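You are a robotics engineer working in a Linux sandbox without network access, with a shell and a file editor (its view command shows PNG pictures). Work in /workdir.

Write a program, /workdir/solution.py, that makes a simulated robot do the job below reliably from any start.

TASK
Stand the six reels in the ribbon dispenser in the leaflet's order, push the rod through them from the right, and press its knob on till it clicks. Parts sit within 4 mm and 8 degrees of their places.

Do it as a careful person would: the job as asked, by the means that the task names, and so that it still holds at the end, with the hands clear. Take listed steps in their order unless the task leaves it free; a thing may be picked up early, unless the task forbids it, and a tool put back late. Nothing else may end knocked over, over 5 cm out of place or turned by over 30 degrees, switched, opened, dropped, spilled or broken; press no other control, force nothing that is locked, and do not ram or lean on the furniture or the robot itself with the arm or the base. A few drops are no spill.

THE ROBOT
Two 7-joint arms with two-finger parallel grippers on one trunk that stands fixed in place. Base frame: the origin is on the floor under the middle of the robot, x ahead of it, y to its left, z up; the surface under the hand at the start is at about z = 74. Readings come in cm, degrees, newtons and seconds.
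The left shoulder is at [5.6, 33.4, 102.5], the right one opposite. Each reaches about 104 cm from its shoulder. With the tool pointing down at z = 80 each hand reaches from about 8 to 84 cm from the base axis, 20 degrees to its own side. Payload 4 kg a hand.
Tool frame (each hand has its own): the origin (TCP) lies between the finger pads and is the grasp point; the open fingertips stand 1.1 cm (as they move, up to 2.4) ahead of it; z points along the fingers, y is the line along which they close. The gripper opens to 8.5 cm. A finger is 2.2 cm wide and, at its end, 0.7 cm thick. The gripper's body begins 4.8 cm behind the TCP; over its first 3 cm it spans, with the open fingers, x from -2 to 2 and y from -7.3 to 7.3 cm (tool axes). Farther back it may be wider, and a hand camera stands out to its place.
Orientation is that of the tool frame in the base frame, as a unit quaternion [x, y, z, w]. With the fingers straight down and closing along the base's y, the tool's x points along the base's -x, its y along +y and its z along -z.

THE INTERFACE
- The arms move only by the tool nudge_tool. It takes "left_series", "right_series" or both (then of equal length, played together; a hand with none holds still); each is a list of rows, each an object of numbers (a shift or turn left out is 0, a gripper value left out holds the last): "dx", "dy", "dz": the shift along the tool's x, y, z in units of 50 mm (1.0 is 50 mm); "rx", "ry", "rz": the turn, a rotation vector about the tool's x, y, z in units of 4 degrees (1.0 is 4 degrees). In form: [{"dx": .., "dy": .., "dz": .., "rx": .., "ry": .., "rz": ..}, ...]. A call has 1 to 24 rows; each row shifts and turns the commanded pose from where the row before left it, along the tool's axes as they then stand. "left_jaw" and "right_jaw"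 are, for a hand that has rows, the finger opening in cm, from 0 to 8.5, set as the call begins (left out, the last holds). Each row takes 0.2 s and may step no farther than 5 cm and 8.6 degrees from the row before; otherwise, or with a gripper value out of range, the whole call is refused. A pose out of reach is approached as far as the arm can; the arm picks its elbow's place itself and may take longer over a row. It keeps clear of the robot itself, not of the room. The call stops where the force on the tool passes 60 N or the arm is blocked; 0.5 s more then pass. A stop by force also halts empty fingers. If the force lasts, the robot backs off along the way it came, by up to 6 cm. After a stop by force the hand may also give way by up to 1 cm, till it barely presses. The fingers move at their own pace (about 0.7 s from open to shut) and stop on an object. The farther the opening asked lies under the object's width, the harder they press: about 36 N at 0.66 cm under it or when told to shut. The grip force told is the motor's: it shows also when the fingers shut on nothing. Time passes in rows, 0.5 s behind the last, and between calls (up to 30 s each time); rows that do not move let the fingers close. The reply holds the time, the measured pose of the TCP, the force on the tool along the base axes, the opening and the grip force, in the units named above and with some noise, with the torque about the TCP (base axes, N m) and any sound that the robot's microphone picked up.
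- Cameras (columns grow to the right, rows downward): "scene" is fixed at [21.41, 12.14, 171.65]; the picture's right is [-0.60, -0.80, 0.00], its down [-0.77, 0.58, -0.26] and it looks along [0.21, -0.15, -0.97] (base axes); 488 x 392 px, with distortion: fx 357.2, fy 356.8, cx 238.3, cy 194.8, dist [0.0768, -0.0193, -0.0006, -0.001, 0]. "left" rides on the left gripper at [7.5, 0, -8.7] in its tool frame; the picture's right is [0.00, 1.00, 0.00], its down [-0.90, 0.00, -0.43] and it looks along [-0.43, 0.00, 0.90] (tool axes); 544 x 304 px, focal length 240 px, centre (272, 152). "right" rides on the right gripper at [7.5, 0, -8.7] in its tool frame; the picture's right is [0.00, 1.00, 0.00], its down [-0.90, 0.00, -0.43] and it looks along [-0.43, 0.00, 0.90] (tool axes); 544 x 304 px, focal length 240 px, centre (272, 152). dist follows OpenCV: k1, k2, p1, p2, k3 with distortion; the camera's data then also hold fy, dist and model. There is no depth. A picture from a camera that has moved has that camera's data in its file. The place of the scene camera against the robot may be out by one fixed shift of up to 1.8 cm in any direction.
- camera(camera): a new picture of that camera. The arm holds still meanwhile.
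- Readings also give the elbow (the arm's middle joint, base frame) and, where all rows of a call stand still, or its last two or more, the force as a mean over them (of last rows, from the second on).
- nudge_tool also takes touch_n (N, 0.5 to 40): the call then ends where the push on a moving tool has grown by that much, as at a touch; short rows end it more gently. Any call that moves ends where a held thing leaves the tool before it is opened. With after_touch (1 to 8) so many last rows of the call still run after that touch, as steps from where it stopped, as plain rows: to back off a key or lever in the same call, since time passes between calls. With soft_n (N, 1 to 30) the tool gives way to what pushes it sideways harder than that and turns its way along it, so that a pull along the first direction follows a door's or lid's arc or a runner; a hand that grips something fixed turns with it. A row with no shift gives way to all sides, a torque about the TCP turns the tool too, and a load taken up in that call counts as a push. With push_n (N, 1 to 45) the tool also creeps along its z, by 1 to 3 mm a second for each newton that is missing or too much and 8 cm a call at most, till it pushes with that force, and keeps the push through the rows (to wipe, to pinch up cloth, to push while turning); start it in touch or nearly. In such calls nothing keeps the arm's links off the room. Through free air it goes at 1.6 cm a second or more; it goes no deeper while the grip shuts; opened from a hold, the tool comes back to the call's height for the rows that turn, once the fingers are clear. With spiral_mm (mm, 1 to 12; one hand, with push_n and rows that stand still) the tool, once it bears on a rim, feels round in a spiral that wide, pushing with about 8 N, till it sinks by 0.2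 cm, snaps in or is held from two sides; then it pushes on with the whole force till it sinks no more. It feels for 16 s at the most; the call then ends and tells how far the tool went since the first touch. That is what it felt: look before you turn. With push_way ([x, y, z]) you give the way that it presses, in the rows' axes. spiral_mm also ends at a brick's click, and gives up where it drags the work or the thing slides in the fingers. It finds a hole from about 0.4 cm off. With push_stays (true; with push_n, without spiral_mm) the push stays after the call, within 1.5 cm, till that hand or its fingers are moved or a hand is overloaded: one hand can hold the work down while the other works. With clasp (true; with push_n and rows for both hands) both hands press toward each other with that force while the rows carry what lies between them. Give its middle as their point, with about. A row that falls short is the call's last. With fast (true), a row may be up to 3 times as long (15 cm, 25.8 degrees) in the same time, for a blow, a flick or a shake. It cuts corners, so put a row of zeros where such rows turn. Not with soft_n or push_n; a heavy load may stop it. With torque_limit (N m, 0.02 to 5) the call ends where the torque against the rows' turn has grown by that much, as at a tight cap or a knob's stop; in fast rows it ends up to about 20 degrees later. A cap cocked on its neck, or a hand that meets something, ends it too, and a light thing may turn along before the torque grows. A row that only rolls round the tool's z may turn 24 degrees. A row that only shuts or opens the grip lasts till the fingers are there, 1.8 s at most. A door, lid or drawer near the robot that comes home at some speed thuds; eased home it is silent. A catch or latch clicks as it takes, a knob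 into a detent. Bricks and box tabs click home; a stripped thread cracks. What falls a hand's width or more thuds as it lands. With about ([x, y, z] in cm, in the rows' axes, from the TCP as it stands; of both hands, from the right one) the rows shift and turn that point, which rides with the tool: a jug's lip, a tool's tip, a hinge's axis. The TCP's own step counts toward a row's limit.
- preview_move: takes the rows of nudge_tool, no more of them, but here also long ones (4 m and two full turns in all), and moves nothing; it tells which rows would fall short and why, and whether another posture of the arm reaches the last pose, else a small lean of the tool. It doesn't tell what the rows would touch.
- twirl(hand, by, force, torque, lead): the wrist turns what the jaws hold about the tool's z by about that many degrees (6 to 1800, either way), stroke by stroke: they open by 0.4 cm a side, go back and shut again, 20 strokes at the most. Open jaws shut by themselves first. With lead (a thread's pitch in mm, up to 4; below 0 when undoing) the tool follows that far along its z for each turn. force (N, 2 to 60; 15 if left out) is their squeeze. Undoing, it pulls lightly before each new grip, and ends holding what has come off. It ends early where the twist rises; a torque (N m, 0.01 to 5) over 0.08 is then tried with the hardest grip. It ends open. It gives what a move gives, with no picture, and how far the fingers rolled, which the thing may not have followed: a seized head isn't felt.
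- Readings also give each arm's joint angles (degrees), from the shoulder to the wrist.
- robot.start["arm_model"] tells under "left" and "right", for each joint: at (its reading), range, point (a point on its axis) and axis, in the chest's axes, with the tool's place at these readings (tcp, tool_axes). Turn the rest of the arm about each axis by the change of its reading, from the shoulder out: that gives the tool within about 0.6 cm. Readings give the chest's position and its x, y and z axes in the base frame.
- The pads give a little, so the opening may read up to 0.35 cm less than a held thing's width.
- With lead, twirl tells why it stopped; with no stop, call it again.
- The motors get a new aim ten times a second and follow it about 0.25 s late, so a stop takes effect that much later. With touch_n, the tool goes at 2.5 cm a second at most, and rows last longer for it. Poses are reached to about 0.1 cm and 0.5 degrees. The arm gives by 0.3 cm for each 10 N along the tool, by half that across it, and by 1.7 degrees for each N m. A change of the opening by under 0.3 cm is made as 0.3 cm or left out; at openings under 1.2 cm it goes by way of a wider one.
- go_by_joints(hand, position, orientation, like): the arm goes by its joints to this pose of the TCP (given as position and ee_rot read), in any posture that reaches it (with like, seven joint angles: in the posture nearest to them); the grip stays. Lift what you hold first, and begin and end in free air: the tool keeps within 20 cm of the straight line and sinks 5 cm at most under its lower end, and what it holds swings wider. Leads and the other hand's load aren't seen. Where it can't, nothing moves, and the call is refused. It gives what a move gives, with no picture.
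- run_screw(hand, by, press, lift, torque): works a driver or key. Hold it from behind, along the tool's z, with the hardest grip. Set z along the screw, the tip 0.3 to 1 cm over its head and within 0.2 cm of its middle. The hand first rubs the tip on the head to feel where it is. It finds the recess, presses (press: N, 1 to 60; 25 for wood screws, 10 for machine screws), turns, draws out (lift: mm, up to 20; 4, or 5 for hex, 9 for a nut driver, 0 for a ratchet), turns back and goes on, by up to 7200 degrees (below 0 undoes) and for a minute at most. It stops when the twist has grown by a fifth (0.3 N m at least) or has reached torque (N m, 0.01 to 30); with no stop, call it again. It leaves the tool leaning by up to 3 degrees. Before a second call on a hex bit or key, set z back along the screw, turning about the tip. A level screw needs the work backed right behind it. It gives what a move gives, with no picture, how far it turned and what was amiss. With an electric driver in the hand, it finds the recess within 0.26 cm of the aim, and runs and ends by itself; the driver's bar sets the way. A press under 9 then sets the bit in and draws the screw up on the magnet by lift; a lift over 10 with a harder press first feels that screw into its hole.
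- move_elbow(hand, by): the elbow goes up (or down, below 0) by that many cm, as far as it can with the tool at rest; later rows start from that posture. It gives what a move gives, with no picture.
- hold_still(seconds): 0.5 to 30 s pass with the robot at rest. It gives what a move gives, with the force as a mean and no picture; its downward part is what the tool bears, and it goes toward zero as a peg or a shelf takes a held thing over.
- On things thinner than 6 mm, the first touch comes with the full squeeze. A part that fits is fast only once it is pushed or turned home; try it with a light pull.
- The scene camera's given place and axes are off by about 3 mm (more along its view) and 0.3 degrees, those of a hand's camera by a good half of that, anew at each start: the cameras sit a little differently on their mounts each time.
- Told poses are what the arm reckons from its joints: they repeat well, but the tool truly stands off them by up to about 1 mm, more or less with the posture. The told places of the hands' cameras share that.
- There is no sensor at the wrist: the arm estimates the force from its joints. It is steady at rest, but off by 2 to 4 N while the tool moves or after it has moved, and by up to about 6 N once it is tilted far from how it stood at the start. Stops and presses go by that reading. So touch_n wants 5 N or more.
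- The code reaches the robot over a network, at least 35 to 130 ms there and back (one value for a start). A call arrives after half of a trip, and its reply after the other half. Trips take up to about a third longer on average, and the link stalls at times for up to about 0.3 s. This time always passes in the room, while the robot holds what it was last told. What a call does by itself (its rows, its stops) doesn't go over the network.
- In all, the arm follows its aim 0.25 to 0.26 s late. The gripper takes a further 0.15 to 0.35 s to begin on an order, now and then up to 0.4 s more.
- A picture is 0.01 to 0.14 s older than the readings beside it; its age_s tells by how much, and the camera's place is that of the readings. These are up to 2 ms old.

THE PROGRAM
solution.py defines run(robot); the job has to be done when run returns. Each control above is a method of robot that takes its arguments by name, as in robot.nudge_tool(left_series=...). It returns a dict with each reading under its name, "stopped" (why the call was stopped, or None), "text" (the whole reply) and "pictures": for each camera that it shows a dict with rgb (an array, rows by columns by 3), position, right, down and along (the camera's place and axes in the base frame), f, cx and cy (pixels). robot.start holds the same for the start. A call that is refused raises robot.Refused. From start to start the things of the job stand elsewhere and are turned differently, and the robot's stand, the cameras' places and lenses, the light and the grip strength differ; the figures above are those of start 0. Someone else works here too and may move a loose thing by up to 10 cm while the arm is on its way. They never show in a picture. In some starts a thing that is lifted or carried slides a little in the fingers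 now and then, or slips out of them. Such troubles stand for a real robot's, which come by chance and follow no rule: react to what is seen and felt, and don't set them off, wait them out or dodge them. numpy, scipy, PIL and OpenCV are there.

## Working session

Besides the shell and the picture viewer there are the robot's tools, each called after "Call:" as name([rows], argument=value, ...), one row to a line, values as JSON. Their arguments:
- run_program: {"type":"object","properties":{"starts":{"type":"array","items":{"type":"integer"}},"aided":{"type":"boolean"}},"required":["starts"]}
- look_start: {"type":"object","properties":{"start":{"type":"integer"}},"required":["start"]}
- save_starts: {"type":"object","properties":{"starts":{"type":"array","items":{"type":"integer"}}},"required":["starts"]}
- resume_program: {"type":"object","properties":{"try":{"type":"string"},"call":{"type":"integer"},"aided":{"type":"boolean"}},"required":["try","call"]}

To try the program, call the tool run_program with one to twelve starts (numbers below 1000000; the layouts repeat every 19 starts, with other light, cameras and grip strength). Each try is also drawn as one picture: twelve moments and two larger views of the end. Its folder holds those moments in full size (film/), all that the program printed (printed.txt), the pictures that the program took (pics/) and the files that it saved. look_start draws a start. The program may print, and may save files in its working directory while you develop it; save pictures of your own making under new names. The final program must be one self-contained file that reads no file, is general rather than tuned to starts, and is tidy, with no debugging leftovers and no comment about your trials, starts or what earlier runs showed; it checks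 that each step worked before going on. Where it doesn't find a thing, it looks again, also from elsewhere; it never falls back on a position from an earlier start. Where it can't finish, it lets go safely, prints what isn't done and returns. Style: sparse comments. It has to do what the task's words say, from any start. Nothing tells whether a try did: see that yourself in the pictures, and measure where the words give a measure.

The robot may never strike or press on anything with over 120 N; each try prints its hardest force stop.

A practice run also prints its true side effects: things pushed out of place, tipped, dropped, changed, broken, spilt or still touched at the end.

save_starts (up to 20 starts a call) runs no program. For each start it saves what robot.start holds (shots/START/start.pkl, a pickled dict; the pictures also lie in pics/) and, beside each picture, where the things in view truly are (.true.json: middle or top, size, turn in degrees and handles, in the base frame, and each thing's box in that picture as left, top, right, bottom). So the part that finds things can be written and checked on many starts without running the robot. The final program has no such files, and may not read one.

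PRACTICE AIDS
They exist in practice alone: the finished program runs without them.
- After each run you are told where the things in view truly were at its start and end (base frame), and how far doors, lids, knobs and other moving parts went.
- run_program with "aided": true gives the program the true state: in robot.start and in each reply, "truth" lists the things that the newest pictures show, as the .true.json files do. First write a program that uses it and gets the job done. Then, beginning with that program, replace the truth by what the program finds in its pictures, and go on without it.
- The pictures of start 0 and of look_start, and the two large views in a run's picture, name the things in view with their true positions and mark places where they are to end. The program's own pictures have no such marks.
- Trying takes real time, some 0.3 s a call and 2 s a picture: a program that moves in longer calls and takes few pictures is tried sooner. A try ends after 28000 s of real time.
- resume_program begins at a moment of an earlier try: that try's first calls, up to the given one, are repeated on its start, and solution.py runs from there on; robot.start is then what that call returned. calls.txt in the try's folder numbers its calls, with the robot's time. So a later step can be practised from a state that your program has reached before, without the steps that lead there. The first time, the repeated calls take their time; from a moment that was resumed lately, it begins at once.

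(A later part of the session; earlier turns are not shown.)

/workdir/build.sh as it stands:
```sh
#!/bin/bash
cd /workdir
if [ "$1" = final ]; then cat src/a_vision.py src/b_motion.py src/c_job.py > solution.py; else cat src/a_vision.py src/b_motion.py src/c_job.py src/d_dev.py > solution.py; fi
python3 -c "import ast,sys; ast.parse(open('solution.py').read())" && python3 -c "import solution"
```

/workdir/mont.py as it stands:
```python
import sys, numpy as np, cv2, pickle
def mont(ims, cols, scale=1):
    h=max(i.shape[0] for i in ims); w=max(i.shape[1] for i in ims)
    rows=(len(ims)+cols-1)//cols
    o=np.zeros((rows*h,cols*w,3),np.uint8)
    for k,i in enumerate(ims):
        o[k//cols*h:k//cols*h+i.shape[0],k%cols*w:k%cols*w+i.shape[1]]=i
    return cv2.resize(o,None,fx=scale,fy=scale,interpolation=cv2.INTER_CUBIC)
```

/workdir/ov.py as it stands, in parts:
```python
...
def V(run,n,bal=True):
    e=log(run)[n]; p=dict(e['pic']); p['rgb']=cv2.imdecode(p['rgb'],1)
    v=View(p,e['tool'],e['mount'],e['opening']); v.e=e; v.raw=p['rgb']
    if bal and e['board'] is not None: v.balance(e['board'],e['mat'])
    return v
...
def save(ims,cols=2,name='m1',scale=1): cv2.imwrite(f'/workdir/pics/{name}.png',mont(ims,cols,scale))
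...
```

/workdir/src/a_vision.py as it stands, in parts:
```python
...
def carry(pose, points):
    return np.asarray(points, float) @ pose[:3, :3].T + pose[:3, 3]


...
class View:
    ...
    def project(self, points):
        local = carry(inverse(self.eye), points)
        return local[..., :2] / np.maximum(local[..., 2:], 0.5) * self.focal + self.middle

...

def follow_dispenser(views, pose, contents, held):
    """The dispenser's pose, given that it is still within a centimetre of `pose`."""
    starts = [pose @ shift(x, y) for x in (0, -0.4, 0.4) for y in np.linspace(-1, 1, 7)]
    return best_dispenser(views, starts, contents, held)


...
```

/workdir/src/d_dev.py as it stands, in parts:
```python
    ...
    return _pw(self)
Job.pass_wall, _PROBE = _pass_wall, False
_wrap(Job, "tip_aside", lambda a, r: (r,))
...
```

```bash
cd /workdir && for d in runs/047_*; do echo $d; sed -n '/thread_rod/,/press_knob/p' $d/log.txt | grep -v "find_disp" | cut -c1-200 | sed 's/follow_dispenser/fd/' | grep -v "^   slide"; done
```

```text
runs/047_start1014
[113] thread_rod
   fd (v29, v30) ([ 72.45 -14.29  78.52] yaw 0.5 rise -0.0, 0.80) TRUE [72.4, -14.3, 77.3] -89.0 0
   measure_rod [  0.16 -14.29   0.04] yaw -0.1 rise 0.4
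   fd (v31, v32) ([ 72.48 -14.31  78.52] yaw 0.5 rise -0.0, 0.81) TRUE [72.4, -14.3, 77.3] -89.0 0
   measure_rod [  0.06 -12.9   -0.68] yaw -0.3 rise -1.5
   fd (v33, v34) ([ 72.47 -14.3   78.52] yaw 0.5 rise -0.0, 0.78) TRUE [72.4, -14.3, 77.3] -89.0 0
   measure_rod [ -0.01 -12.65  -0.13] yaw 0.2 rise -0.1
   shove v35 v36 0.00
   feed_rod (-1, -10.70) True -10.61 [ 72.47 -14.3   78.52] TRUE [72.4, -14.3, 77.3] -89.0 0
   shove v37 v38 -0.03
   shove v37 v39 -0.03
   shove v37 v40 0.05
   feed_rod (1, -4, 3, 10.30) True 10.22 [ 72.47 -14.26  78.52] TRUE [72.4, -14.3, 77.4] -90.0 0
SKEW 0 -0.40
   fd (v41, v42) ([ 72.45 -14.29  78.52] yaw 0.4 rise -0.0, 0.76) TRUE [72.4, -14.3, 77.4] -90.0 0
   measure_tip [ 0.01 10.22 -0.17] yaw 0.2 rise -0.6 believed [-0.04 10.22 -0.38] TRUE [72.4, -17.5, 78.5] 178.0 91
   shove v43 v44 0.01
   shove v43 v45 0.47
   feed_rod (1, 11.70, 12.85) False 12.28 [ 72.46 -13.79  78.52] TRUE [72.4, -13.8, 77.4] -90.0 0
   filled v46 brass 0.97
[172] press_knob
runs/047_start77
[115] thread_rod
   fd (v29, v30) ([51.18 -5.83 78.42] yaw 1.2 rise -0.0, 0.83) TRUE [51.1, -5.8, 77.3] -89.0 0
   measure_rod [  0.15 -14.26   0.39] yaw -0.7 rise 1.0
   fd (v31, v32) ([51.19 -5.82 78.42] yaw 1.2 rise -0.0, 0.84) TRUE [51.1, -5.8, 77.3] -89.0 0
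   measure_rod [  0.03 -12.44  -0.04] yaw -0.1 rise -0.2
   shove v33 v34 0.00
   feed_rod (-1, -10.70) True -10.68 [51.19 -5.82 78.42] TRUE [51.1, -5.8, 77.3] -89.0 0
   shove v35 v36 0.04
   shove v35 v37 0.04
   shove v35 v38 0.04
   feed_rod (1, -4, 3, 10.30) True 10.30 [51.19 -5.78 78.42] TRUE [51.1, -5.8, 77.3] -89.0 0
SKEW 0.40 0
   fd (v39, v40) ([51.11 -5.81 78.42] yaw 1.2 rise -0.0, 0.84) TRUE [51.1, -5.8, 77.3] -89.0 0
   measure_tip [ 0.4  10.32  0.3 ] yaw -1.0 rise 0.7 believed [ 0.42 10.32  0.09] TRUE [51.4, -9.6, 78.5] -177.0 89
   shove v41 v42 0.52
   feed_rod (1, 11.70, 12.85) False 10.88 [51.18 -5.26 78.42] TRUE [51.2, -5.3, 77.3] -89.0 0
   filled v43 brass 0.00
   fd (v44, v45) ([51.17 -5.33 78.42] yaw 1.0 rise -0.0, 0.87) TRUE [51.2, -5.3, 77.3] -89.0 0
   measure_tip [ 0.27 10.76  0.38] yaw -0.8 rise 0.9 believed [ 0.3  10.76  0.02] TRUE [51.3, -8.7, 78.5] -177.0 89
   fd (v46, v47) ([51.15 -5.34 78.42] yaw 1.0 rise -0.0, 0.87) TRUE [51.2, -5.3, 77.3] -89.0 0
   measure_tip [-0.04 10.28  0.12] yaw 0.1 rise 0.3 believed [ 0.01 10.28  0.03] TRUE [51.3, -9.2, 78.4] -179.0 90
   shove v48 v49 0.38
   feed_rod (1, 11.70, 12.85) False 10.96 [51.15 -4.96 78.42] TRUE [51.0, -4.9, 77.3] -89.0 0
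   filled v50 brass 0.00
   fd (v51, v52) ([51.   -4.95 78.42] yaw 0.6 rise -0.0, 0.84) TRUE [51.0, -5.0, 77.3] -89.0 0
   measure_tip [ 0.15 10.86  0.34] yaw -0.7 rise 0.8 believed [-0.11 10.86  0.2 ] TRUE [51.1, -8.2, 78.5] -177.0 89
   fd (v53, v54) ([51.   -4.96 78.42] yaw 0.6 rise -0.0, 0.85) TRUE [51.0, -5.0, 77.4] -89.0 0
   measure_tip [-0.11 10.29  0.23] yaw 0.4 rise -0.1 believed [ 0.03 10.29  0.19] TRUE [51.1, -8.8, 78.6] 179.0 90
   shove v55 v56 -0.00
   shove v55 v57 -0.00
   feed_rod (1, 11.70, 12.85) True 12.84 [51.   -4.96 78.42] TRUE [51.0, -5.0, 77.4] -89.0 0
   filled v58 brass 1.00
[219] press_knob
runs/047_start78
[115] thread_rod
   fd (v29, v30) ([ 50.66 -11.52  78.37] yaw -0.6 rise 0.0, 0.81) TRUE [50.7, -11.5, 77.3] -91.0 0
   measure_rod [  0.14 -14.03  -0.1 ] yaw -0.1 rise 0.0
   fd (v31, v32) ([ 50.66 -11.53  78.37] yaw -0.5 rise 0.0, 0.85) TRUE [50.7, -11.5, 77.3] -91.0 0
   measure_rod [  0.02 -12.68  -0.07] yaw -0.1 rise -0.3
   shove v33 v34 0.00
   feed_rod (-1, -10.70) True -10.68 [ 50.66 -11.53  78.37] TRUE [50.7, -11.5, 77.3] -91.0 0
   shove v35 v36 -0.03
   shove v35 v37 -0.04
   shove v35 v38 -0.04
   feed_rod (1, -4, 3, 10.30) True 10.30 [ 50.66 -11.57  78.37] TRUE [50.7, -11.5, 77.3] -91.0 0
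SKEW 0 0.45
   fd (v39, v40) ([ 50.69 -11.52  78.37] yaw -0.7 rise 0.0, 0.84) TRUE [50.7, -11.5, 77.3] -91.0 0
   measure_tip [-0.06 10.24  0.56] yaw 0.4 rise 1.4 believed [-0.02 10.24  0.36] TRUE [50.6, -15.4, 78.6] -177.0 89
   shove v41 v42 0.53
   feed_rod (1, 11.70, 12.85) False 10.95 [ 50.66 -11.04  78.37] TRUE [50.7, -11.0, 77.3] -91.0 0
   filled v43 brass 0.00
   fd (v44, v45) ([ 50.74 -10.96  78.37] yaw -0.8 rise 0.0, 0.86) TRUE [50.7, -11.0, 77.3] -91.0 0
   measure_tip [-0.08 10.48  0.54] yaw 0.4 rise 1.5 believed [-0.05 10.49  0.3 ] TRUE [50.7, -14.6, 78.6] -177.0 89
   fd (v46, v47) ([ 50.74 -10.97  78.37] yaw -0.8 rise 0.0, 0.85) TRUE [50.7, -11.0, 77.3] -91.0 0
   measure_tip [-0.01 10.3   0.03] yaw 0.1 rise 0.0 believed [-0.02 10.3   0.05] TRUE [50.7, -14.8, 78.4] 178.0 90
   shove v48 v49 -0.00
   shove v48 v50 -0.00
   feed_rod (1, 11.70, 12.85) True 12.83 [ 50.74 -10.97  78.37] TRUE [50.7, -11.0, 77.3] -91.0 0
   filled v51 brass 1.00
[187] press_knob
runs/047_start79
[115] thread_rod
   fd (v29, v30) ([46.73 -5.33 78.41] yaw -0.7 rise -0.0, 0.83) TRUE [46.7, -5.3, 77.3] -91.0 0
   measure_rod [  0.23 -14.28   0.08] yaw -0.1 rise 0.3
   fd (v31, v32) ([46.74 -5.36 78.41] yaw -0.8 rise -0.0, 0.82) TRUE [46.7, -5.3, 77.3] -91.0 0
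   measure_rod [ -0.12 -12.41  -0.11] yaw 0.0 rise -0.2
   fd (v33, v34) ([46.74 -5.34 78.41] yaw -0.8 rise -0.0, 0.82) TRUE [46.7, -5.3, 77.3] -91.0 0
   measure_rod [ -0.06 -12.55  -0.09] yaw 0.1 rise -0.5
   shove v35 v36 0.01
   feed_rod (-1, -10.70) True -10.70 [46.74 -5.33 78.41] TRUE [46.7, -5.3, 77.3] -91.0 0
   shove v37 v38 -0.00
   shove v37 v39 -0.01
   shove v37 v40 0.07
   feed_rod (1, -4, 3, 10.30) True 10.19 [46.74 -5.26 78.41] TRUE [46.6, -5.3, 77.4] -91.0 0
SKEW -0.40 -0.20
   fd (v41, v42) ([46.67 -5.3  78.41] yaw -1.2 rise -0.0, 0.75) TRUE [46.6, -5.3, 77.4] -91.0 0
   measure_tip [-0.6  10.19 -0.03] yaw 1.4 rise -0.8 believed [-0.54 10.19 -0.  ] TRUE [46.3, -9.1, 78.6] 176.0 91
   shove v43 v44 0.85
   feed_rod (1, 11.70, 12.85) False 10.76 [46.75 -4.41 78.41] TRUE [46.6, -4.4, 77.4] -91.0 0
   filled v45 brass 0.00
   fd (v46, v47) ([46.67 -4.45 78.41] yaw -1.3 rise -0.0, 0.81) TRUE [46.6, -4.4, 77.4] -91.0 0
   measure_tip [-0.55 10.41 -0.13] yaw 1.4 rise -0.9 believed [-0.58 10.41 -0.1 ] TRUE [46.3, -8.0, 78.5] 175.0 91
   fd (v48, v49) ([46.68 -4.51 78.41] yaw -1.3 rise -0.0, 0.86) TRUE [46.6, -4.5, 77.4] -91.0 0
   measure_tip [ 0.02 10.45 -0.09] yaw -0.0 rise -0.6 believed [ 0.01 10.45  0.05] TRUE [46.5, -8.1, 78.5] 176.0 91
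   shove v50 v51 -0.01
   shove v50 v52 -0.02
   feed_rod (1, 11.70, 12.85) True 12.85 [46.68 -4.52 78.41] TRUE [46.6, -4.5, 77.3] -91.0 0
   filled v53 brass 1.00
[222] press_knob
```

```bash
cd /workdir && for d in runs/047_start77 runs/047_start78 runs/047_start1014; do echo $d; sed -n '/SKEW/,/press_knob/p' $d/log.txt | grep -v "_disp" | cut -c1-150 ; done; python3 - <<'E'
from ov import *
ims=[]
for r,ns in (('47.77',(39,40,44,45,46,47,51,52,53,54)),('47.78',(39,40,46,47)),('47.79',(48,49))):
  for n in ns:
    v=V(r,n); c=v.project(carry(v.e['dispenser'],(0,10,0))).astype(int)
    im=v.raw[:,:,::-1][max(0,c[1]-40):c[1]+40,c[0]-50:c[0]+50]
    im=cv2.resize(im,None,fx=4,fy=4,interpolation=cv2.INTER_CUBIC); cv2.putText(im,f'{r} {n}',(5,15),0,.5,(0,255,255)); ims.append(im)
save(ims,4)
E
```

```text
runs/047_start77
SKEW 0.40 0
   measure_tip [ 0.4  10.32  0.3 ] yaw -1.0 rise 0.7 believed [ 0.42 10.32  0.09] TRUE [51.4, -9.6, 78.5] -177.0 89
   slide right 11.70 11.40 (1.90, -5.60, 3.70)
   shove v41 v42 0.52
   feed_rod (1, 11.70, 12.85) False 10.88 [51.18 -5.26 78.42] TRUE [51.2, -5.3, 77.3] -89.0 0
   filled v43 brass 0.00
   slide right 10.30 10.71 (1.40, 0.00, 1.30)
   measure_tip [ 0.27 10.76  0.38] yaw -0.8 rise 0.9 believed [ 0.3  10.76  0.02] TRUE [51.3, -8.7, 78.5] -177.0 89
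   measure_tip [-0.04 10.28  0.12] yaw 0.1 rise 0.3 believed [ 0.01 10.28  0.03] TRUE [51.3, -9.2, 78.4] -179.0 90
   slide right 11.70 11.33 (5.20, -5.90, 6.10)
   shove v48 v49 0.38
   feed_rod (1, 11.70, 12.85) False 10.96 [51.15 -4.96 78.42] TRUE [51.0, -4.9, 77.3] -89.0 0
   filled v50 brass 0.00
   slide right 10.30 10.94 (6.40, 2.10, 4.20)
   measure_tip [ 0.15 10.86  0.34] yaw -0.7 rise 0.8 believed [-0.11 10.86  0.2 ] TRUE [51.1, -8.2, 78.5] -177.0 89
   measure_tip [-0.11 10.29  0.23] yaw 0.4 rise -0.1 believed [ 0.03 10.29  0.19] TRUE [51.1, -8.8, 78.6] 179.0 90
   slide right 11.70 11.69 (0.50, -1.10, -1.00)
   shove v55 v56 -0.00
   slide right 12.85 12.84 (1.10, -2.20, -1.20)
   shove v55 v57 -0.00
   feed_rod (1, 11.70, 12.85) True 12.84 [51.   -4.96 78.42] TRUE [51.0, -5.0, 77.4] -89.0 0
   filled v58 brass 1.00
[219] press_knob
runs/047_start78
SKEW 0 0.45
   measure_tip [-0.06 10.24  0.56] yaw 0.4 rise 1.4 believed [-0.02 10.24  0.36] TRUE [50.6, -15.4, 78.6] -177.0 89
   slide right 11.70 11.47 (-1.30, -3.10, 0.30)
   shove v41 v42 0.53
   feed_rod (1, 11.70, 12.85) False 10.95 [ 50.66 -11.04  78.37] TRUE [50.7, -11.0, 77.3] -91.0 0
   filled v43 brass 0.00
   slide right 10.30 10.58 (-0.60, 1.50, 0.40)
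   measure_tip [-0.08 10.48  0.54] yaw 0.4 rise 1.5 believed [-0.05 10.49  0.3 ] TRUE [50.7, -14.6, 78.6] -177.0 89
   measure_tip [-0.01 10.3   0.03] yaw 0.1 rise 0.0 believed [-0.02 10.3   0.05] TRUE [50.7, -14.8, 78.4] 178.0 90
   slide right 11.70 11.76 (-1.00, -0.20, 1.20)
   shove v48 v49 -0.00
   slide right 12.85 12.83 (-0.60, -0.20, 2.00)
   shove v48 v50 -0.00
   feed_rod (1, 11.70, 12.85) True 12.83 [ 50.74 -10.97  78.37] TRUE [50.7, -11.0, 77.3] -91.0 0
   filled v51 brass 1.00
[187] press_knob
runs/047_start1014
SKEW 0 -0.40
   measure_tip [ 0.01 10.22 -0.17] yaw 0.2 rise -0.6 believed [-0.04 10.22 -0.38] TRUE [72.4, -17.5, 78.5] 178.0 91
   slide right 11.70 11.76 (0.10, -0.70, -1.90)
   shove v43 v44 0.01
   slide right 12.85 12.74 (1.30, -2.50, -1.10)
   shove v43 v45 0.47
   feed_rod (1, 11.70, 12.85) False 12.28 [ 72.46 -13.79  78.52] TRUE [72.4, -13.8, 77.4] -90.0 0
   filled v46 brass 0.97
[172] press_knob
```

View /workdir/pics/m1.png

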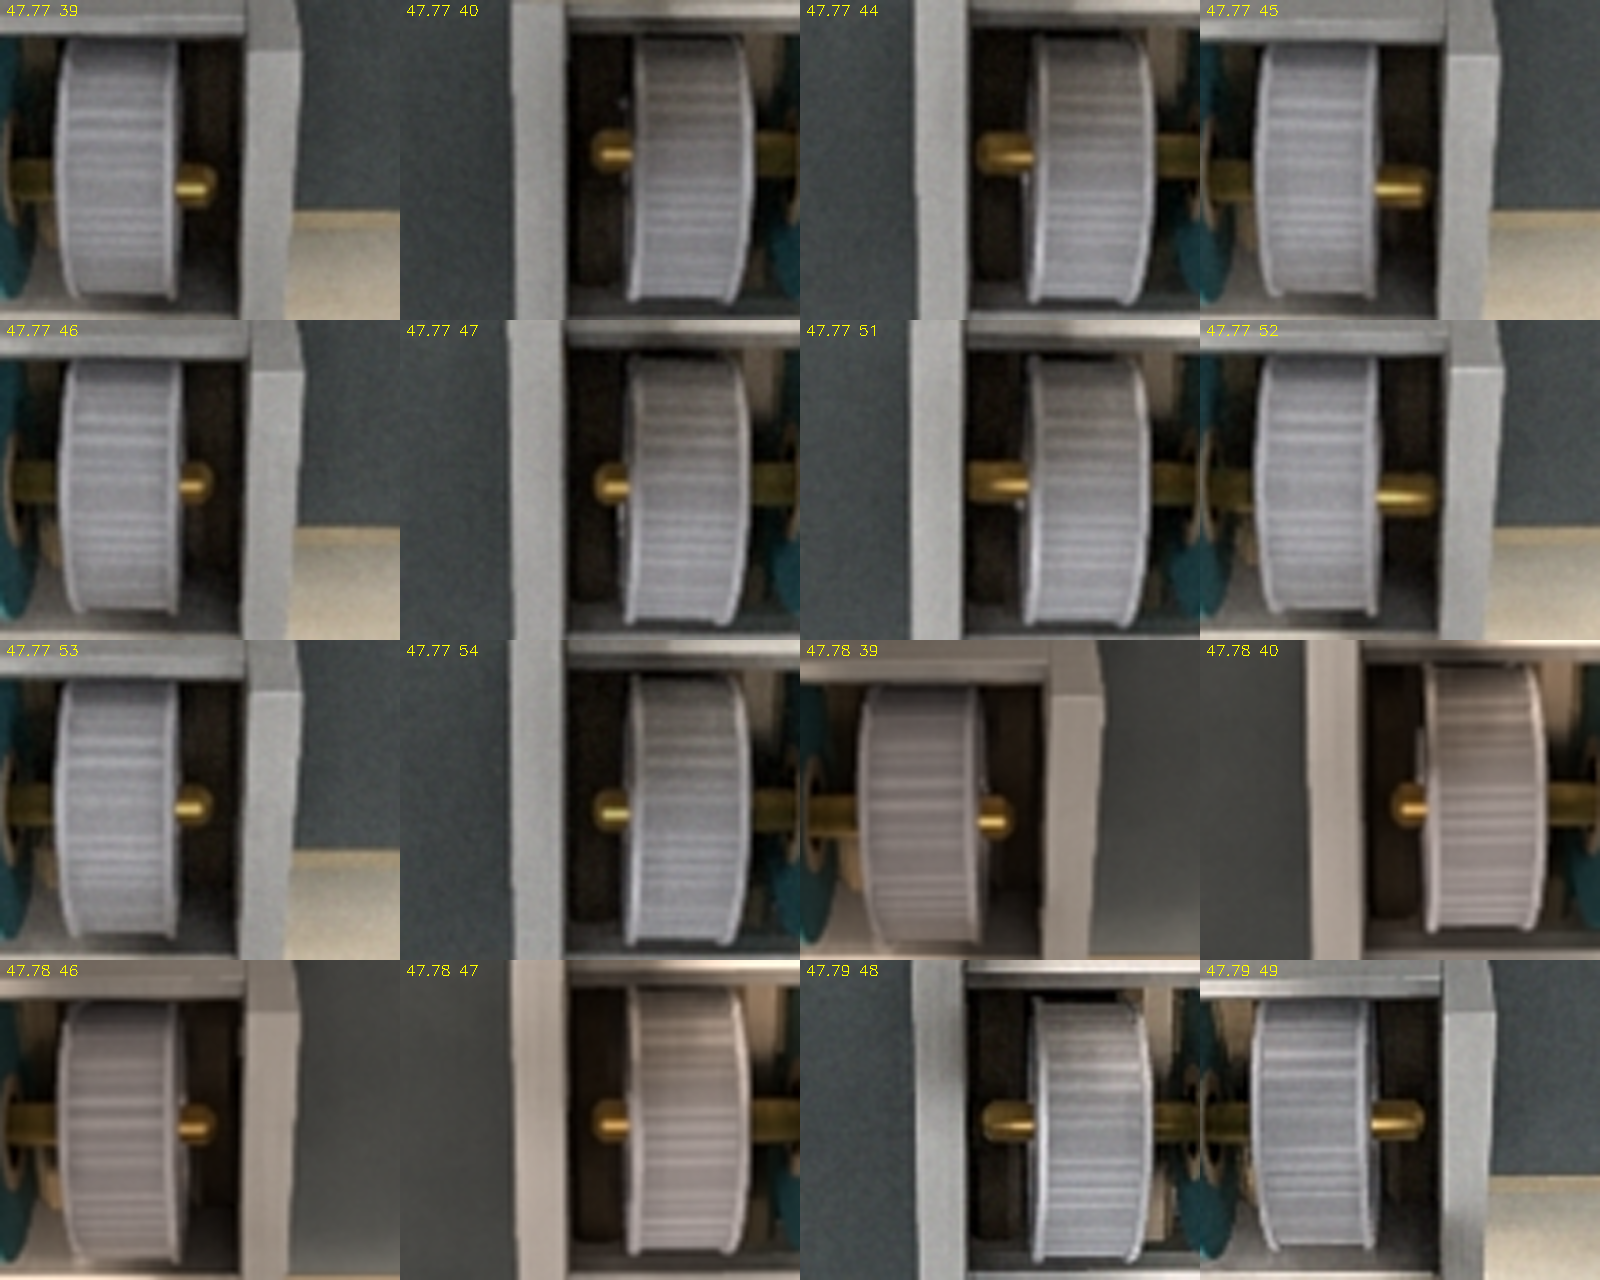

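```bash
cd /workdir && ./build.sh && sed -i 's/_pass_wall, False/_pass_wall, True/' solution.py
```

```text
(no output)
```

Call:
run_program(starts=[80,81,82,83,84,85,86,87,88,89,90,91], aided=true)

```text
start 80: the program ran to its end; ended at 309 s after 187 calls; force stops 0; side effects: none; picture: runs/048_start80/film.png
truly, at the start (base frame, cm): ribbon dispenser middle [48.4, -22.6, 77.3], turned -90.0 degrees; white tulle reel middle [28.2, -35.4, 77.3], turned -2.0 degrees; teal tulle reel middle [30.1, 9.4, 77.3], turned -2.0 degrees; yellow satin reel middle [28.0, -40.6, 77.3], turned -2.0 degrees; pink lace reel middle [29.7, -1.0, 77.3], turned -2.0 degrees; brown velvet reel middle [28.5, -30.2, 77.3], turned -2.0 degrees; purple satin reel middle [29.9, 4.2, 77.3], turned -2.0 degrees; dispenser rod middle [36.7, -20.3, 76.6], turned 178.0 degrees; rod knob middle [37.6, 4.1, 76.2], turned 157.0 degrees; dispenser leaflet middle [67.4, -25.7, 87.3], turned -89.0 degrees; reel project board middle [38.4, -16.0, 75.3], turned -92.0 degrees
truly, at the end (base frame, cm): ribbon dispenser middle [48.3, -22.7, 77.3], turned -90.0 degrees; white tulle reel middle [48.1, -14.2, 78.5], turned -180.0 degrees; teal tulle reel middle [48.4, -17.6, 78.5], turned 0.0 degrees; yellow satin reel middle [48.1, -21.0, 78.4], turned 180.0 degrees; pink lace reel middle [48.4, -24.4, 78.5], turned 0.0 degrees; brown velvet reel middle [48.1, -27.8, 78.4], turned -180.0 degrees; purple satin reel middle [48.4, -31.2, 78.4], turned 0.0 degrees; dispenser rod middle [48.2, -23.9, 78.4], turned -180.0 degrees; rod knob middle [48.2, -9.9, 78.4], turned 180.0 degrees
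186: Done.
GOOD knob-rod 14.0 cpu 10 views 50 END snapped

start 81: the program ran to its end; ended at 141 s after 99 calls; force stops 0; side effects: none; picture: runs/048_start81/film.png
truly, at the start (base frame, cm): ribbon dispenser middle [48.7, 6.2, 77.3], turned 94.0 degrees; white tulle reel middle [28.7, -24.1, 77.3], turned -2.0 degrees; teal tulle reel middle [30.0, 20.7, 77.3], turned -2.0 degrees; yellow satin reel middle [28.6, -29.3, 77.3], turned -2.0 degrees; pink lace reel middle [29.7, 10.3, 77.3], turned -2.0 degrees; brown velvet reel middle [28.8, -18.9, 77.3], turned -2.0 degrees; purple satin reel middle [29.8, 15.5, 77.3], turned -2.0 degrees; dispenser rod middle [36.9, -8.9, 76.6], turned 178.0 degrees; rod knob middle [37.5, 15.5, 76.2], turned 158.0 degrees; reel project board middle [38.6, -4.6, 75.3], turned -92.0 degrees; dispenser leaflet middle [70.2, -8.8, 87.3], turned -101.0 degrees
truly, at the end (base frame, cm): ribbon dispenser middle [48.7, 6.2, 77.3], turned 94.0 degrees; white tulle reel middle [28.7, -24.1, 77.3], turned -2.0 degrees; yellow satin reel middle [28.6, -29.3, 77.3], turned -2.0 degrees; pink lace reel middle [29.7, 10.3, 77.3], turned -2.0 degrees; brown velvet reel middle [28.8, -18.9, 77.3], turned -2.0 degrees; purple satin reel middle [29.8, 15.5, 77.3], turned -2.0 degrees; dispenser rod middle [36.9, -8.9, 76.6], turned 178.0 degrees; rod knob middle [37.5, 15.5, 76.2], turned 158.0 degrees
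21: Setback: can't read the leaflet.
39: Setback: can't read the leaflet.
57: Setback: can't read the leaflet.
75: Setback: can't read the leaflet.
93: Setback: can't read the leaflet.
98: Not done: the reel for slot 1, the reel for slot 2, the reel for slot 3, the reel for slot 4, the reel for slot 5, the reel for slot 6, the rod, the knob.
BAD knob-rod 24.41 cpu 4 views 43 END NOT DONE

start 82: the program ran to its end; ended at 383 s after 200 calls; force stops 0; side effects: none; picture: runs/048_start82/film.png
truly, at the start (base frame, cm): ribbon dispenser middle [56.2, -6.8, 77.3], turned 78.0 degrees; white tulle reel middle [39.8, -24.0, 77.3], turned 0.0 degrees; teal tulle reel middle [39.4, 20.8, 77.3], turned 0.0 degrees; yellow satin reel middle [39.8, -29.2, 77.3], turned 0.0 degrees; pink lace reel middle [39.5, 10.4, 77.3], turned 0.0 degrees; brown velvet reel middle [39.7, -18.8, 77.3], turned 0.0 degrees; purple satin reel middle [39.4, 15.6, 77.3], turned 0.0 degrees; dispenser rod middle [47.4, -8.5, 76.6], turned -180.0 degrees; rod knob middle [47.2, 15.9, 76.2], turned 160.0 degrees; reel project board middle [49.0, -4.1, 75.3], turned -90.0 degrees; dispenser leaflet middle [81.3, -3.6, 87.3], turned -78.0 degrees
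truly, at the end (base frame, cm): ribbon dispenser middle [56.4, -7.1, 77.3], turned -90.0 degrees; white tulle reel middle [56.5, 1.4, 78.4], turned 0.0 degrees; teal tulle reel middle [56.5, -1.9, 78.4], turned 0.0 degrees; yellow satin reel middle [56.2, -5.4, 78.5], turned -180.0 degrees; pink lace reel middle [56.5, -8.8, 78.5], turned 0.0 degrees; brown velvet reel middle [56.3, -12.1, 78.5], turned -180.0 degrees; purple satin reel middle [56.5, -15.5, 78.5], turned 0.0 degrees; dispenser rod middle [56.4, -8.2, 78.4], turned 180.0 degrees; rod knob middle [56.4, 5.8, 78.4], turned 180.0 degrees
199: Done.
GOOD knob-rod 14.0 cpu 15 views 55 END snapped

start 83: the program ran to its end; ended at 330 s after 197 calls; force stops 0; side effects: none; picture: runs/048_start83/film.png
truly, at the start (base frame, cm): ribbon dispenser middle [75.5, -11.8, 77.3], turned -99.0 degrees; white tulle reel middle [56.6, -37.2, 77.3], turned 1.0 degrees; teal tulle reel middle [56.2, 7.6, 77.3], turned 1.0 degrees; yellow satin reel middle [56.7, -42.4, 77.3], turned 1.0 degrees; pink lace reel middle [56.3, -2.8, 77.3], turned 1.0 degrees; brown velvet reel middle [56.6, -32.0, 77.3], turned 1.0 degrees; purple satin reel middle [56.3, 2.4, 77.3], turned 1.0 degrees; dispenser rod middle [64.3, -21.8, 76.6], turned -179.0 degrees; rod knob middle [64.0, 2.7, 76.2], turned 160.0 degrees; reel project board middle [65.8, -17.4, 75.3], turned -89.0 degrees
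truly, at the end (base frame, cm): ribbon dispenser middle [72.3, -14.1, 77.3], turned -90.0 degrees; white tulle reel middle [72.1, -5.6, 78.5], turned -180.0 degrees; teal tulle reel middle [72.4, -9.0, 78.4], turned 0.0 degrees; yellow satin reel middle [72.1, -12.4, 78.5], turned -180.0 degrees; pink lace reel middle [72.4, -15.7, 78.4], turned 0.0 degrees; brown velvet reel middle [72.2, -19.2, 78.5], turned -179.0 degrees; purple satin reel middle [72.5, -22.6, 78.4], turned 0.0 degrees; dispenser rod middle [72.3, -15.3, 78.4], turned -180.0 degrees; rod knob middle [72.2, -1.3, 78.4], turned -180.0 degrees
196: Done.
GOOD knob-rod 14.0 cpu 12 views 51 END snapped

start 84: the program ran to its end; ended at 393 s after 214 calls; force stops 0; side effects: none; picture: runs/048_start84/film.png
truly, at the start (base frame, cm): ribbon dispenser middle [56.1, 0.0, 77.3], turned 83.0 degrees; white tulle reel middle [40.1, -30.7, 77.3], turned 3.0 degrees; teal tulle reel middle [38.0, 14.1, 77.3], turned 3.0 degrees; yellow satin reel middle [40.3, -35.9, 77.3], turned 3.0 degrees; pink lace reel middle [38.5, 3.7, 77.3], turned 3.0 degrees; brown velvet reel middle [39.9, -25.5, 77.3], turned 3.0 degrees; purple satin reel middle [38.3, 8.9, 77.3], turned 3.0 degrees; dispenser rod middle [47.2, -14.9, 76.6], turned -177.0 degrees; rod knob middle [46.0, 9.5, 76.2], turned 162.0 degrees; reel project board middle [48.5, -10.4, 75.3], turned -87.0 degrees; dispenser leaflet middle [77.7, -0.4, 87.3], turned -94.0 degrees
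truly, at the end (base frame, cm): ribbon dispenser middle [56.3, -0.1, 77.3], turned -87.0 degrees; white tulle reel middle [55.8, 8.4, 78.4], turned -177.0 degrees; teal tulle reel middle [56.2, 5.0, 78.5], turned 3.0 degrees; yellow satin reel middle [56.1, 1.6, 78.5], turned 3.0 degrees; pink lace reel middle [56.6, -1.7, 78.4], turned 3.0 degrees; brown velvet reel middle [56.5, -5.1, 78.5], turned -177.0 degrees; purple satin reel middle [56.9, -8.5, 78.4], turned 3.0 degrees; dispenser rod middle [56.4, -1.2, 78.4], turned -177.0 degrees; rod knob middle [55.6, 12.7, 78.4], turned -177.0 degrees
58: Setback: the yellow reel has slipped out of the right hand.
213: Done.
GOOD knob-rod 13.92 cpu 14 views 59 END snapped

start 85: the program ran to its end; ended at 322 s after 189 calls; force stops 0; side effects: none; picture: runs/048_start85/film.png
truly, at the start (base frame, cm): ribbon dispenser middle [63.7, -5.3, 77.3], turned -89.0 degrees; white tulle reel middle [42.4, -35.5, 77.3], turned -3.0 degrees; teal tulle reel middle [44.8, 9.3, 77.3], turned -3.0 degrees; yellow satin reel middle [42.2, -40.7, 77.3], turned -3.0 degrees; pink lace reel middle [44.2, -1.1, 77.3], turned -3.0 degrees; brown velvet reel middle [42.7, -30.3, 77.3], turned -3.0 degrees; purple satin reel middle [44.5, 4.1, 77.3], turned -3.0 degrees; dispenser rod middle [51.0, -20.5, 76.6], turned 177.0 degrees; rod knob middle [52.2, 3.9, 76.2], turned 157.0 degrees; reel project board middle [52.8, -16.2, 75.3], turned -93.0 degrees; dispenser leaflet middle [84.1, -14.8, 87.3], turned -94.0 degrees
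truly, at the end (base frame, cm): ribbon dispenser middle [63.7, -5.3, 77.3], turned -89.0 degrees; white tulle reel middle [63.5, 3.1, 78.5], turned 1.0 degrees; teal tulle reel middle [63.7, -0.3, 78.4], turned 1.0 degrees; yellow satin reel middle [63.8, -3.7, 78.4], turned 1.0 degrees; pink lace reel middle [63.8, -7.0, 78.5], turned 1.0 degrees; brown velvet reel middle [63.9, -10.4, 78.5], turned 1.0 degrees; purple satin reel middle [63.7, -13.8, 78.4], turned 1.0 degrees; dispenser rod middle [63.6, -6.5, 78.4], turned -179.0 degrees; rod knob middle [63.3, 7.5, 78.4], turned -179.0 degrees
188: Done.
GOOD knob-rod 14.0 cpu 10 views 50 END snapped

start 86: the program ran to its end; ended at 387 s after 213 calls; force stops 0; side effects: none; picture: runs/048_start86/film.png
truly, at the start (base frame, cm): ribbon dispenser middle [54.3, 1.4, 77.3], turned 86.0 degrees; white tulle reel middle [34.6, -31.2, 77.3], turned 3.0 degrees; teal tulle reel middle [32.6, 13.6, 77.3], turned 3.0 degrees; yellow satin reel middle [34.8, -36.4, 77.3], turned 3.0 degrees; pink lace reel middle [33.1, 3.2, 77.3], turned 3.0 degrees; brown velvet reel middle [34.4, -26.0, 77.3], turned 3.0 degrees; purple satin reel middle [32.9, 8.4, 77.3], turned 3.0 degrees; dispenser rod middle [41.7, -15.5, 76.6], turned -177.0 degrees; rod knob middle [40.6, 9.0, 76.2], turned 162.0 degrees; reel project board middle [43.1, -11.0, 75.3], turned -87.0 degrees; dispenser leaflet middle [75.4, -1.4, 87.3], turned -92.0 degrees
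truly, at the end (base frame, cm): ribbon dispenser middle [52.9, 0.7, 77.3], turned -88.0 degrees; white tulle reel middle [52.4, 9.1, 78.5], turned -178.0 degrees; teal tulle reel middle [52.8, 5.8, 78.4], turned 2.0 degrees; yellow satin reel middle [52.7, 2.4, 78.5], turned -177.0 degrees; pink lace reel middle [53.1, -1.0, 78.5], turned 2.0 degrees; brown velvet reel middle [53.0, -4.5, 78.5], turned -177.0 degrees; purple satin reel middle [53.3, -7.8, 78.5], turned 2.0 degrees; dispenser rod middle [52.9, -0.5, 78.4], turned -178.0 degrees; rod knob middle [52.3, 13.5, 78.4], turned -180.0 degrees
212: Done.
GOOD knob-rod 14.01 cpu 16 views 53 END snapped

start 87: the program ran to its end; ended at 314 s after 178 calls; force stops 0; side effects: none; picture: runs/048_start87/film.png
truly, at the start (base frame, cm): ribbon dispenser middle [46.5, -12.5, 77.3], turned -89.0 degrees; white tulle reel middle [28.3, -36.0, 77.3], turned 1.0 degrees; teal tulle reel middle [27.9, 8.8, 77.3], turned 1.0 degrees; yellow satin reel middle [28.4, -41.2, 77.3], turned 1.0 degrees; pink lace reel middle [28.0, -1.6, 77.3], turned 1.0 degrees; brown velvet reel middle [28.3, -30.8, 77.3], turned 1.0 degrees; purple satin reel middle [27.9, 3.6, 77.3], turned 1.0 degrees; dispenser rod middle [36.0, -20.5, 76.6], turned -179.0 degrees; rod knob middle [35.6, 3.9, 76.2], turned 160.0 degrees; dispenser leaflet middle [66.9, -16.2, 87.3], turned -98.0 degrees; reel project board middle [37.5, -16.1, 75.3], turned -89.0 degrees
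truly, at the end (base frame, cm): ribbon dispenser middle [46.6, -12.7, 77.3], turned -90.0 degrees; white tulle reel middle [46.4, -4.2, 78.5], turned -180.0 degrees; teal tulle reel middle [46.6, -7.6, 78.5], turned 0.0 degrees; yellow satin reel middle [46.4, -10.9, 78.4], turned -180.0 degrees; pink lace reel middle [46.7, -14.4, 78.5], turned 0.0 degrees; brown velvet reel middle [46.5, -17.8, 78.5], turned -180.0 degrees; purple satin reel middle [46.8, -21.2, 78.4], turned 0.0 degrees; dispenser rod middle [46.6, -13.8, 78.4], turned -180.0 degrees; rod knob middle [46.5, 0.2, 78.4], turned -180.0 degrees
177: Done.
GOOD knob-rod 14.0 cpu 13 views 50 END snapped

start 88: the program ran to its end; ended at 310 s after 182 calls; force stops 0; side effects: none; picture: runs/048_start88/film.png
truly, at the start (base frame, cm): ribbon dispenser middle [57.1, -9.7, 77.3], turned -91.0 degrees; white tulle reel middle [38.1, -32.5, 77.3], turned -1.0 degrees; teal tulle reel middle [39.3, 12.3, 77.3], turned -1.0 degrees; yellow satin reel middle [38.0, -37.7, 77.3], turned -1.0 degrees; pink lace reel middle [39.0, 1.9, 77.3], turned -1.0 degrees; brown velvet reel middle [38.3, -27.3, 77.3], turned -1.0 degrees; purple satin reel middle [39.1, 7.1, 77.3], turned -1.0 degrees; dispenser rod middle [46.3, -17.3, 76.6], turned 179.0 degrees; rod knob middle [46.8, 7.1, 76.2], turned 158.0 degrees; reel project board middle [48.0, -13.0, 75.3], turned -91.0 degrees; dispenser leaflet middle [81.0, -7.4, 87.3], turned -107.0 degrees
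truly, at the end (base frame, cm): ribbon dispenser middle [57.1, -10.0, 77.3], turned -91.0 degrees; white tulle reel middle [57.4, -1.6, 78.5], turned -2.0 degrees; teal tulle reel middle [57.2, -5.0, 78.5], turned -2.0 degrees; yellow satin reel middle [57.3, -8.3, 78.4], turned -1.0 degrees; pink lace reel middle [57.2, -11.7, 78.4], turned -1.0 degrees; brown velvet reel middle [57.1, -15.1, 78.5], turned -1.0 degrees; purple satin reel middle [57.0, -18.5, 78.4], turned -1.0 degrees; dispenser rod middle [57.1, -11.1, 78.4], turned 179.0 degrees; rod knob middle [57.4, 2.9, 78.4], turned 179.0 degrees
181: Done.
GOOD knob-rod 14.0 cpu 10 views 50 END snapped

start 89: the program ran to its end; ended at 342 s after 198 calls; force stops 0; side effects: none; picture: runs/048_start89/film.png
truly, at the start (base frame, cm): ribbon dispenser middle [47.1, -2.3, 77.3], turned -79.0 degrees; white tulle reel middle [27.1, -27.3, 77.3], turned -3.0 degrees; teal tulle reel middle [29.5, 17.4, 77.3], turned -3.0 degrees; yellow satin reel middle [26.8, -32.5, 77.3], turned -3.0 degrees; pink lace reel middle [28.9, 7.0, 77.3], turned -3.0 degrees; brown velvet reel middle [27.4, -22.2, 77.3], turned -3.0 degrees; purple satin reel middle [29.2, 12.2, 77.3], turned -3.0 degrees; dispenser rod middle [35.7, -12.4, 76.6], turned 177.0 degrees; rod knob middle [36.9, 12.1, 76.2], turned 157.0 degrees; reel project board middle [37.5, -8.1, 75.3], turned -93.0 degrees; dispenser leaflet middle [66.3, 2.7, 87.3], turned -92.0 degrees
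truly, at the end (base frame, cm): ribbon dispenser middle [47.3, -2.3, 77.3], turned -93.0 degrees; white tulle reel middle [47.7, 6.2, 78.5], turned 177.0 degrees; teal tulle reel middle [47.7, 2.8, 78.5], turned -3.0 degrees; yellow satin reel middle [47.4, -0.7, 78.5], turned 177.0 degrees; pink lace reel middle [47.4, -4.1, 78.5], turned -3.0 degrees; brown velvet reel middle [47.0, -7.4, 78.5], turned 177.0 degrees; purple satin reel middle [47.0, -10.8, 78.5], turned -3.0 degrees; dispenser rod middle [47.2, -3.5, 78.4], turned 177.0 degrees; rod knob middle [47.9, 10.5, 78.4], turned 177.0 degrees
197: Done.
GOOD knob-rod 14.02 cpu 15 views 52 END snapped

start 90: the program ran to its end; ended at 315 s after 188 calls; force stops 0; side effects: none; picture: runs/048_start90/film.png
truly, at the start (base frame, cm): ribbon dispenser middle [56.0, -11.2, 77.3], turned -90.0 degrees; white tulle reel middle [37.7, -34.5, 77.3], turned 0.0 degrees; teal tulle reel middle [37.6, 10.3, 77.3], turned 0.0 degrees; yellow satin reel middle [37.8, -39.7, 77.3], turned 0.0 degrees; pink lace reel middle [37.6, -0.1, 77.3], turned 0.0 degrees; brown velvet reel middle [37.7, -29.3, 77.3], turned 0.0 degrees; purple satin reel middle [37.6, 5.1, 77.3], turned 0.0 degrees; dispenser rod middle [45.5, -19.1, 76.6], turned -180.0 degrees; rod knob middle [45.3, 5.4, 76.2], turned 160.0 degrees; reel project board middle [47.0, -14.7, 75.3], turned -90.0 degrees
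truly, at the end (base frame, cm): ribbon dispenser middle [56.1, -11.3, 77.3], turned -90.0 degrees; white tulle reel middle [56.2, -2.7, 78.4], turned 0.0 degrees; teal tulle reel middle [56.2, -6.1, 78.5], turned 0.0 degrees; yellow satin reel middle [56.2, -9.6, 78.5], turned 0.0 degrees; pink lace reel middle [56.2, -13.0, 78.5], turned 0.0 degrees; brown velvet reel middle [56.2, -16.4, 78.4], turned 0.0 degrees; purple satin reel middle [56.2, -19.8, 78.5], turned 0.0 degrees; dispenser rod middle [56.0, -12.5, 78.4], turned -180.0 degrees; rod knob middle [56.0, 1.6, 78.4], turned -180.0 degrees
187: Done.
GOOD knob-rod 14.1 cpu 16 views 50 END snapped

start 91: the program ran to its end; ended at 334 s after 199 calls; force stops 0; side effects: none; picture: runs/048_start91/film.png
truly, at the start (base frame, cm): ribbon dispenser middle [48.5, -13.7, 77.3], turned -104.0 degrees; white tulle reel middle [27.4, -36.3, 77.3], turned -3.0 degrees; teal tulle reel middle [29.5, 8.5, 77.3], turned -3.0 degrees; yellow satin reel middle [27.2, -41.5, 77.3], turned -3.0 degrees; pink lace reel middle [29.0, -1.9, 77.3], turned -3.0 degrees; brown velvet reel middle [27.7, -31.1, 77.3], turned -3.0 degrees; purple satin reel middle [29.2, 3.3, 77.3], turned -3.0 degrees; dispenser rod middle [35.9, -21.3, 76.6], turned 177.0 degrees; rod knob middle [36.9, 3.2, 76.2], turned 157.0 degrees; dispenser leaflet middle [70.3, -9.6, 87.3], turned -81.0 degrees; reel project board middle [37.7, -16.9, 75.3], turned -93.0 degrees
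truly, at the end (base frame, cm): ribbon dispenser middle [48.1, -13.8, 77.3], turned -92.0 degrees; white tulle reel middle [48.2, -5.2, 78.5], turned 178.0 degrees; teal tulle reel middle [48.3, -8.7, 78.5], turned -2.0 degrees; yellow satin reel middle [48.0, -12.0, 78.4], turned 179.0 degrees; pink lace reel middle [48.1, -15.4, 78.5], turned -1.0 degrees; brown velvet reel middle [48.0, -18.8, 78.5], turned 178.0 degrees; purple satin reel middle [47.9, -22.3, 78.5], turned -2.0 degrees; dispenser rod middle [48.0, -15.0, 78.4], turned 178.0 degrees; rod knob middle [48.4, -1.0, 78.4], turned 178.0 degrees
198: Done.
GOOD knob-rod 14.01 cpu 15 views 51 END snapped
```

```bash
cd /workdir && head -24 runs/048_start81/log.txt | cut -c1-200; python3 ov.py 48.81 p 3 4 6
```

```text
[0] settle
[1] settle
   find_board (v0, v1) ([38.63 -4.58 74.53] yaw -1.5 rise -0.0, 0.84) TRUE [38.6, -4.6, 75.3] -92.0 0
   find_board (v2) ([38.64 -4.6  74.55] yaw -1.5 rise -0.0, 0.83) TRUE [38.6, -4.6, 75.3] -92.0 0
[5] read_leaflet
   read_order v3 None
   read_order v4 None
   read_order v5 None
   read_order v6 None
   read_order v7 None
   read_order v8 None
   read_order v9 None
   read_order v10 None
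Setback: can't read the leaflet.
[21] put_back left
[22] put_back right
[23] read_leaflet
   read_order v11 None
   read_order v12 None
   read_order v13 None
   read_order v14 None
   read_order v15 None
   read_order v16 None
   read_order v17 None
```

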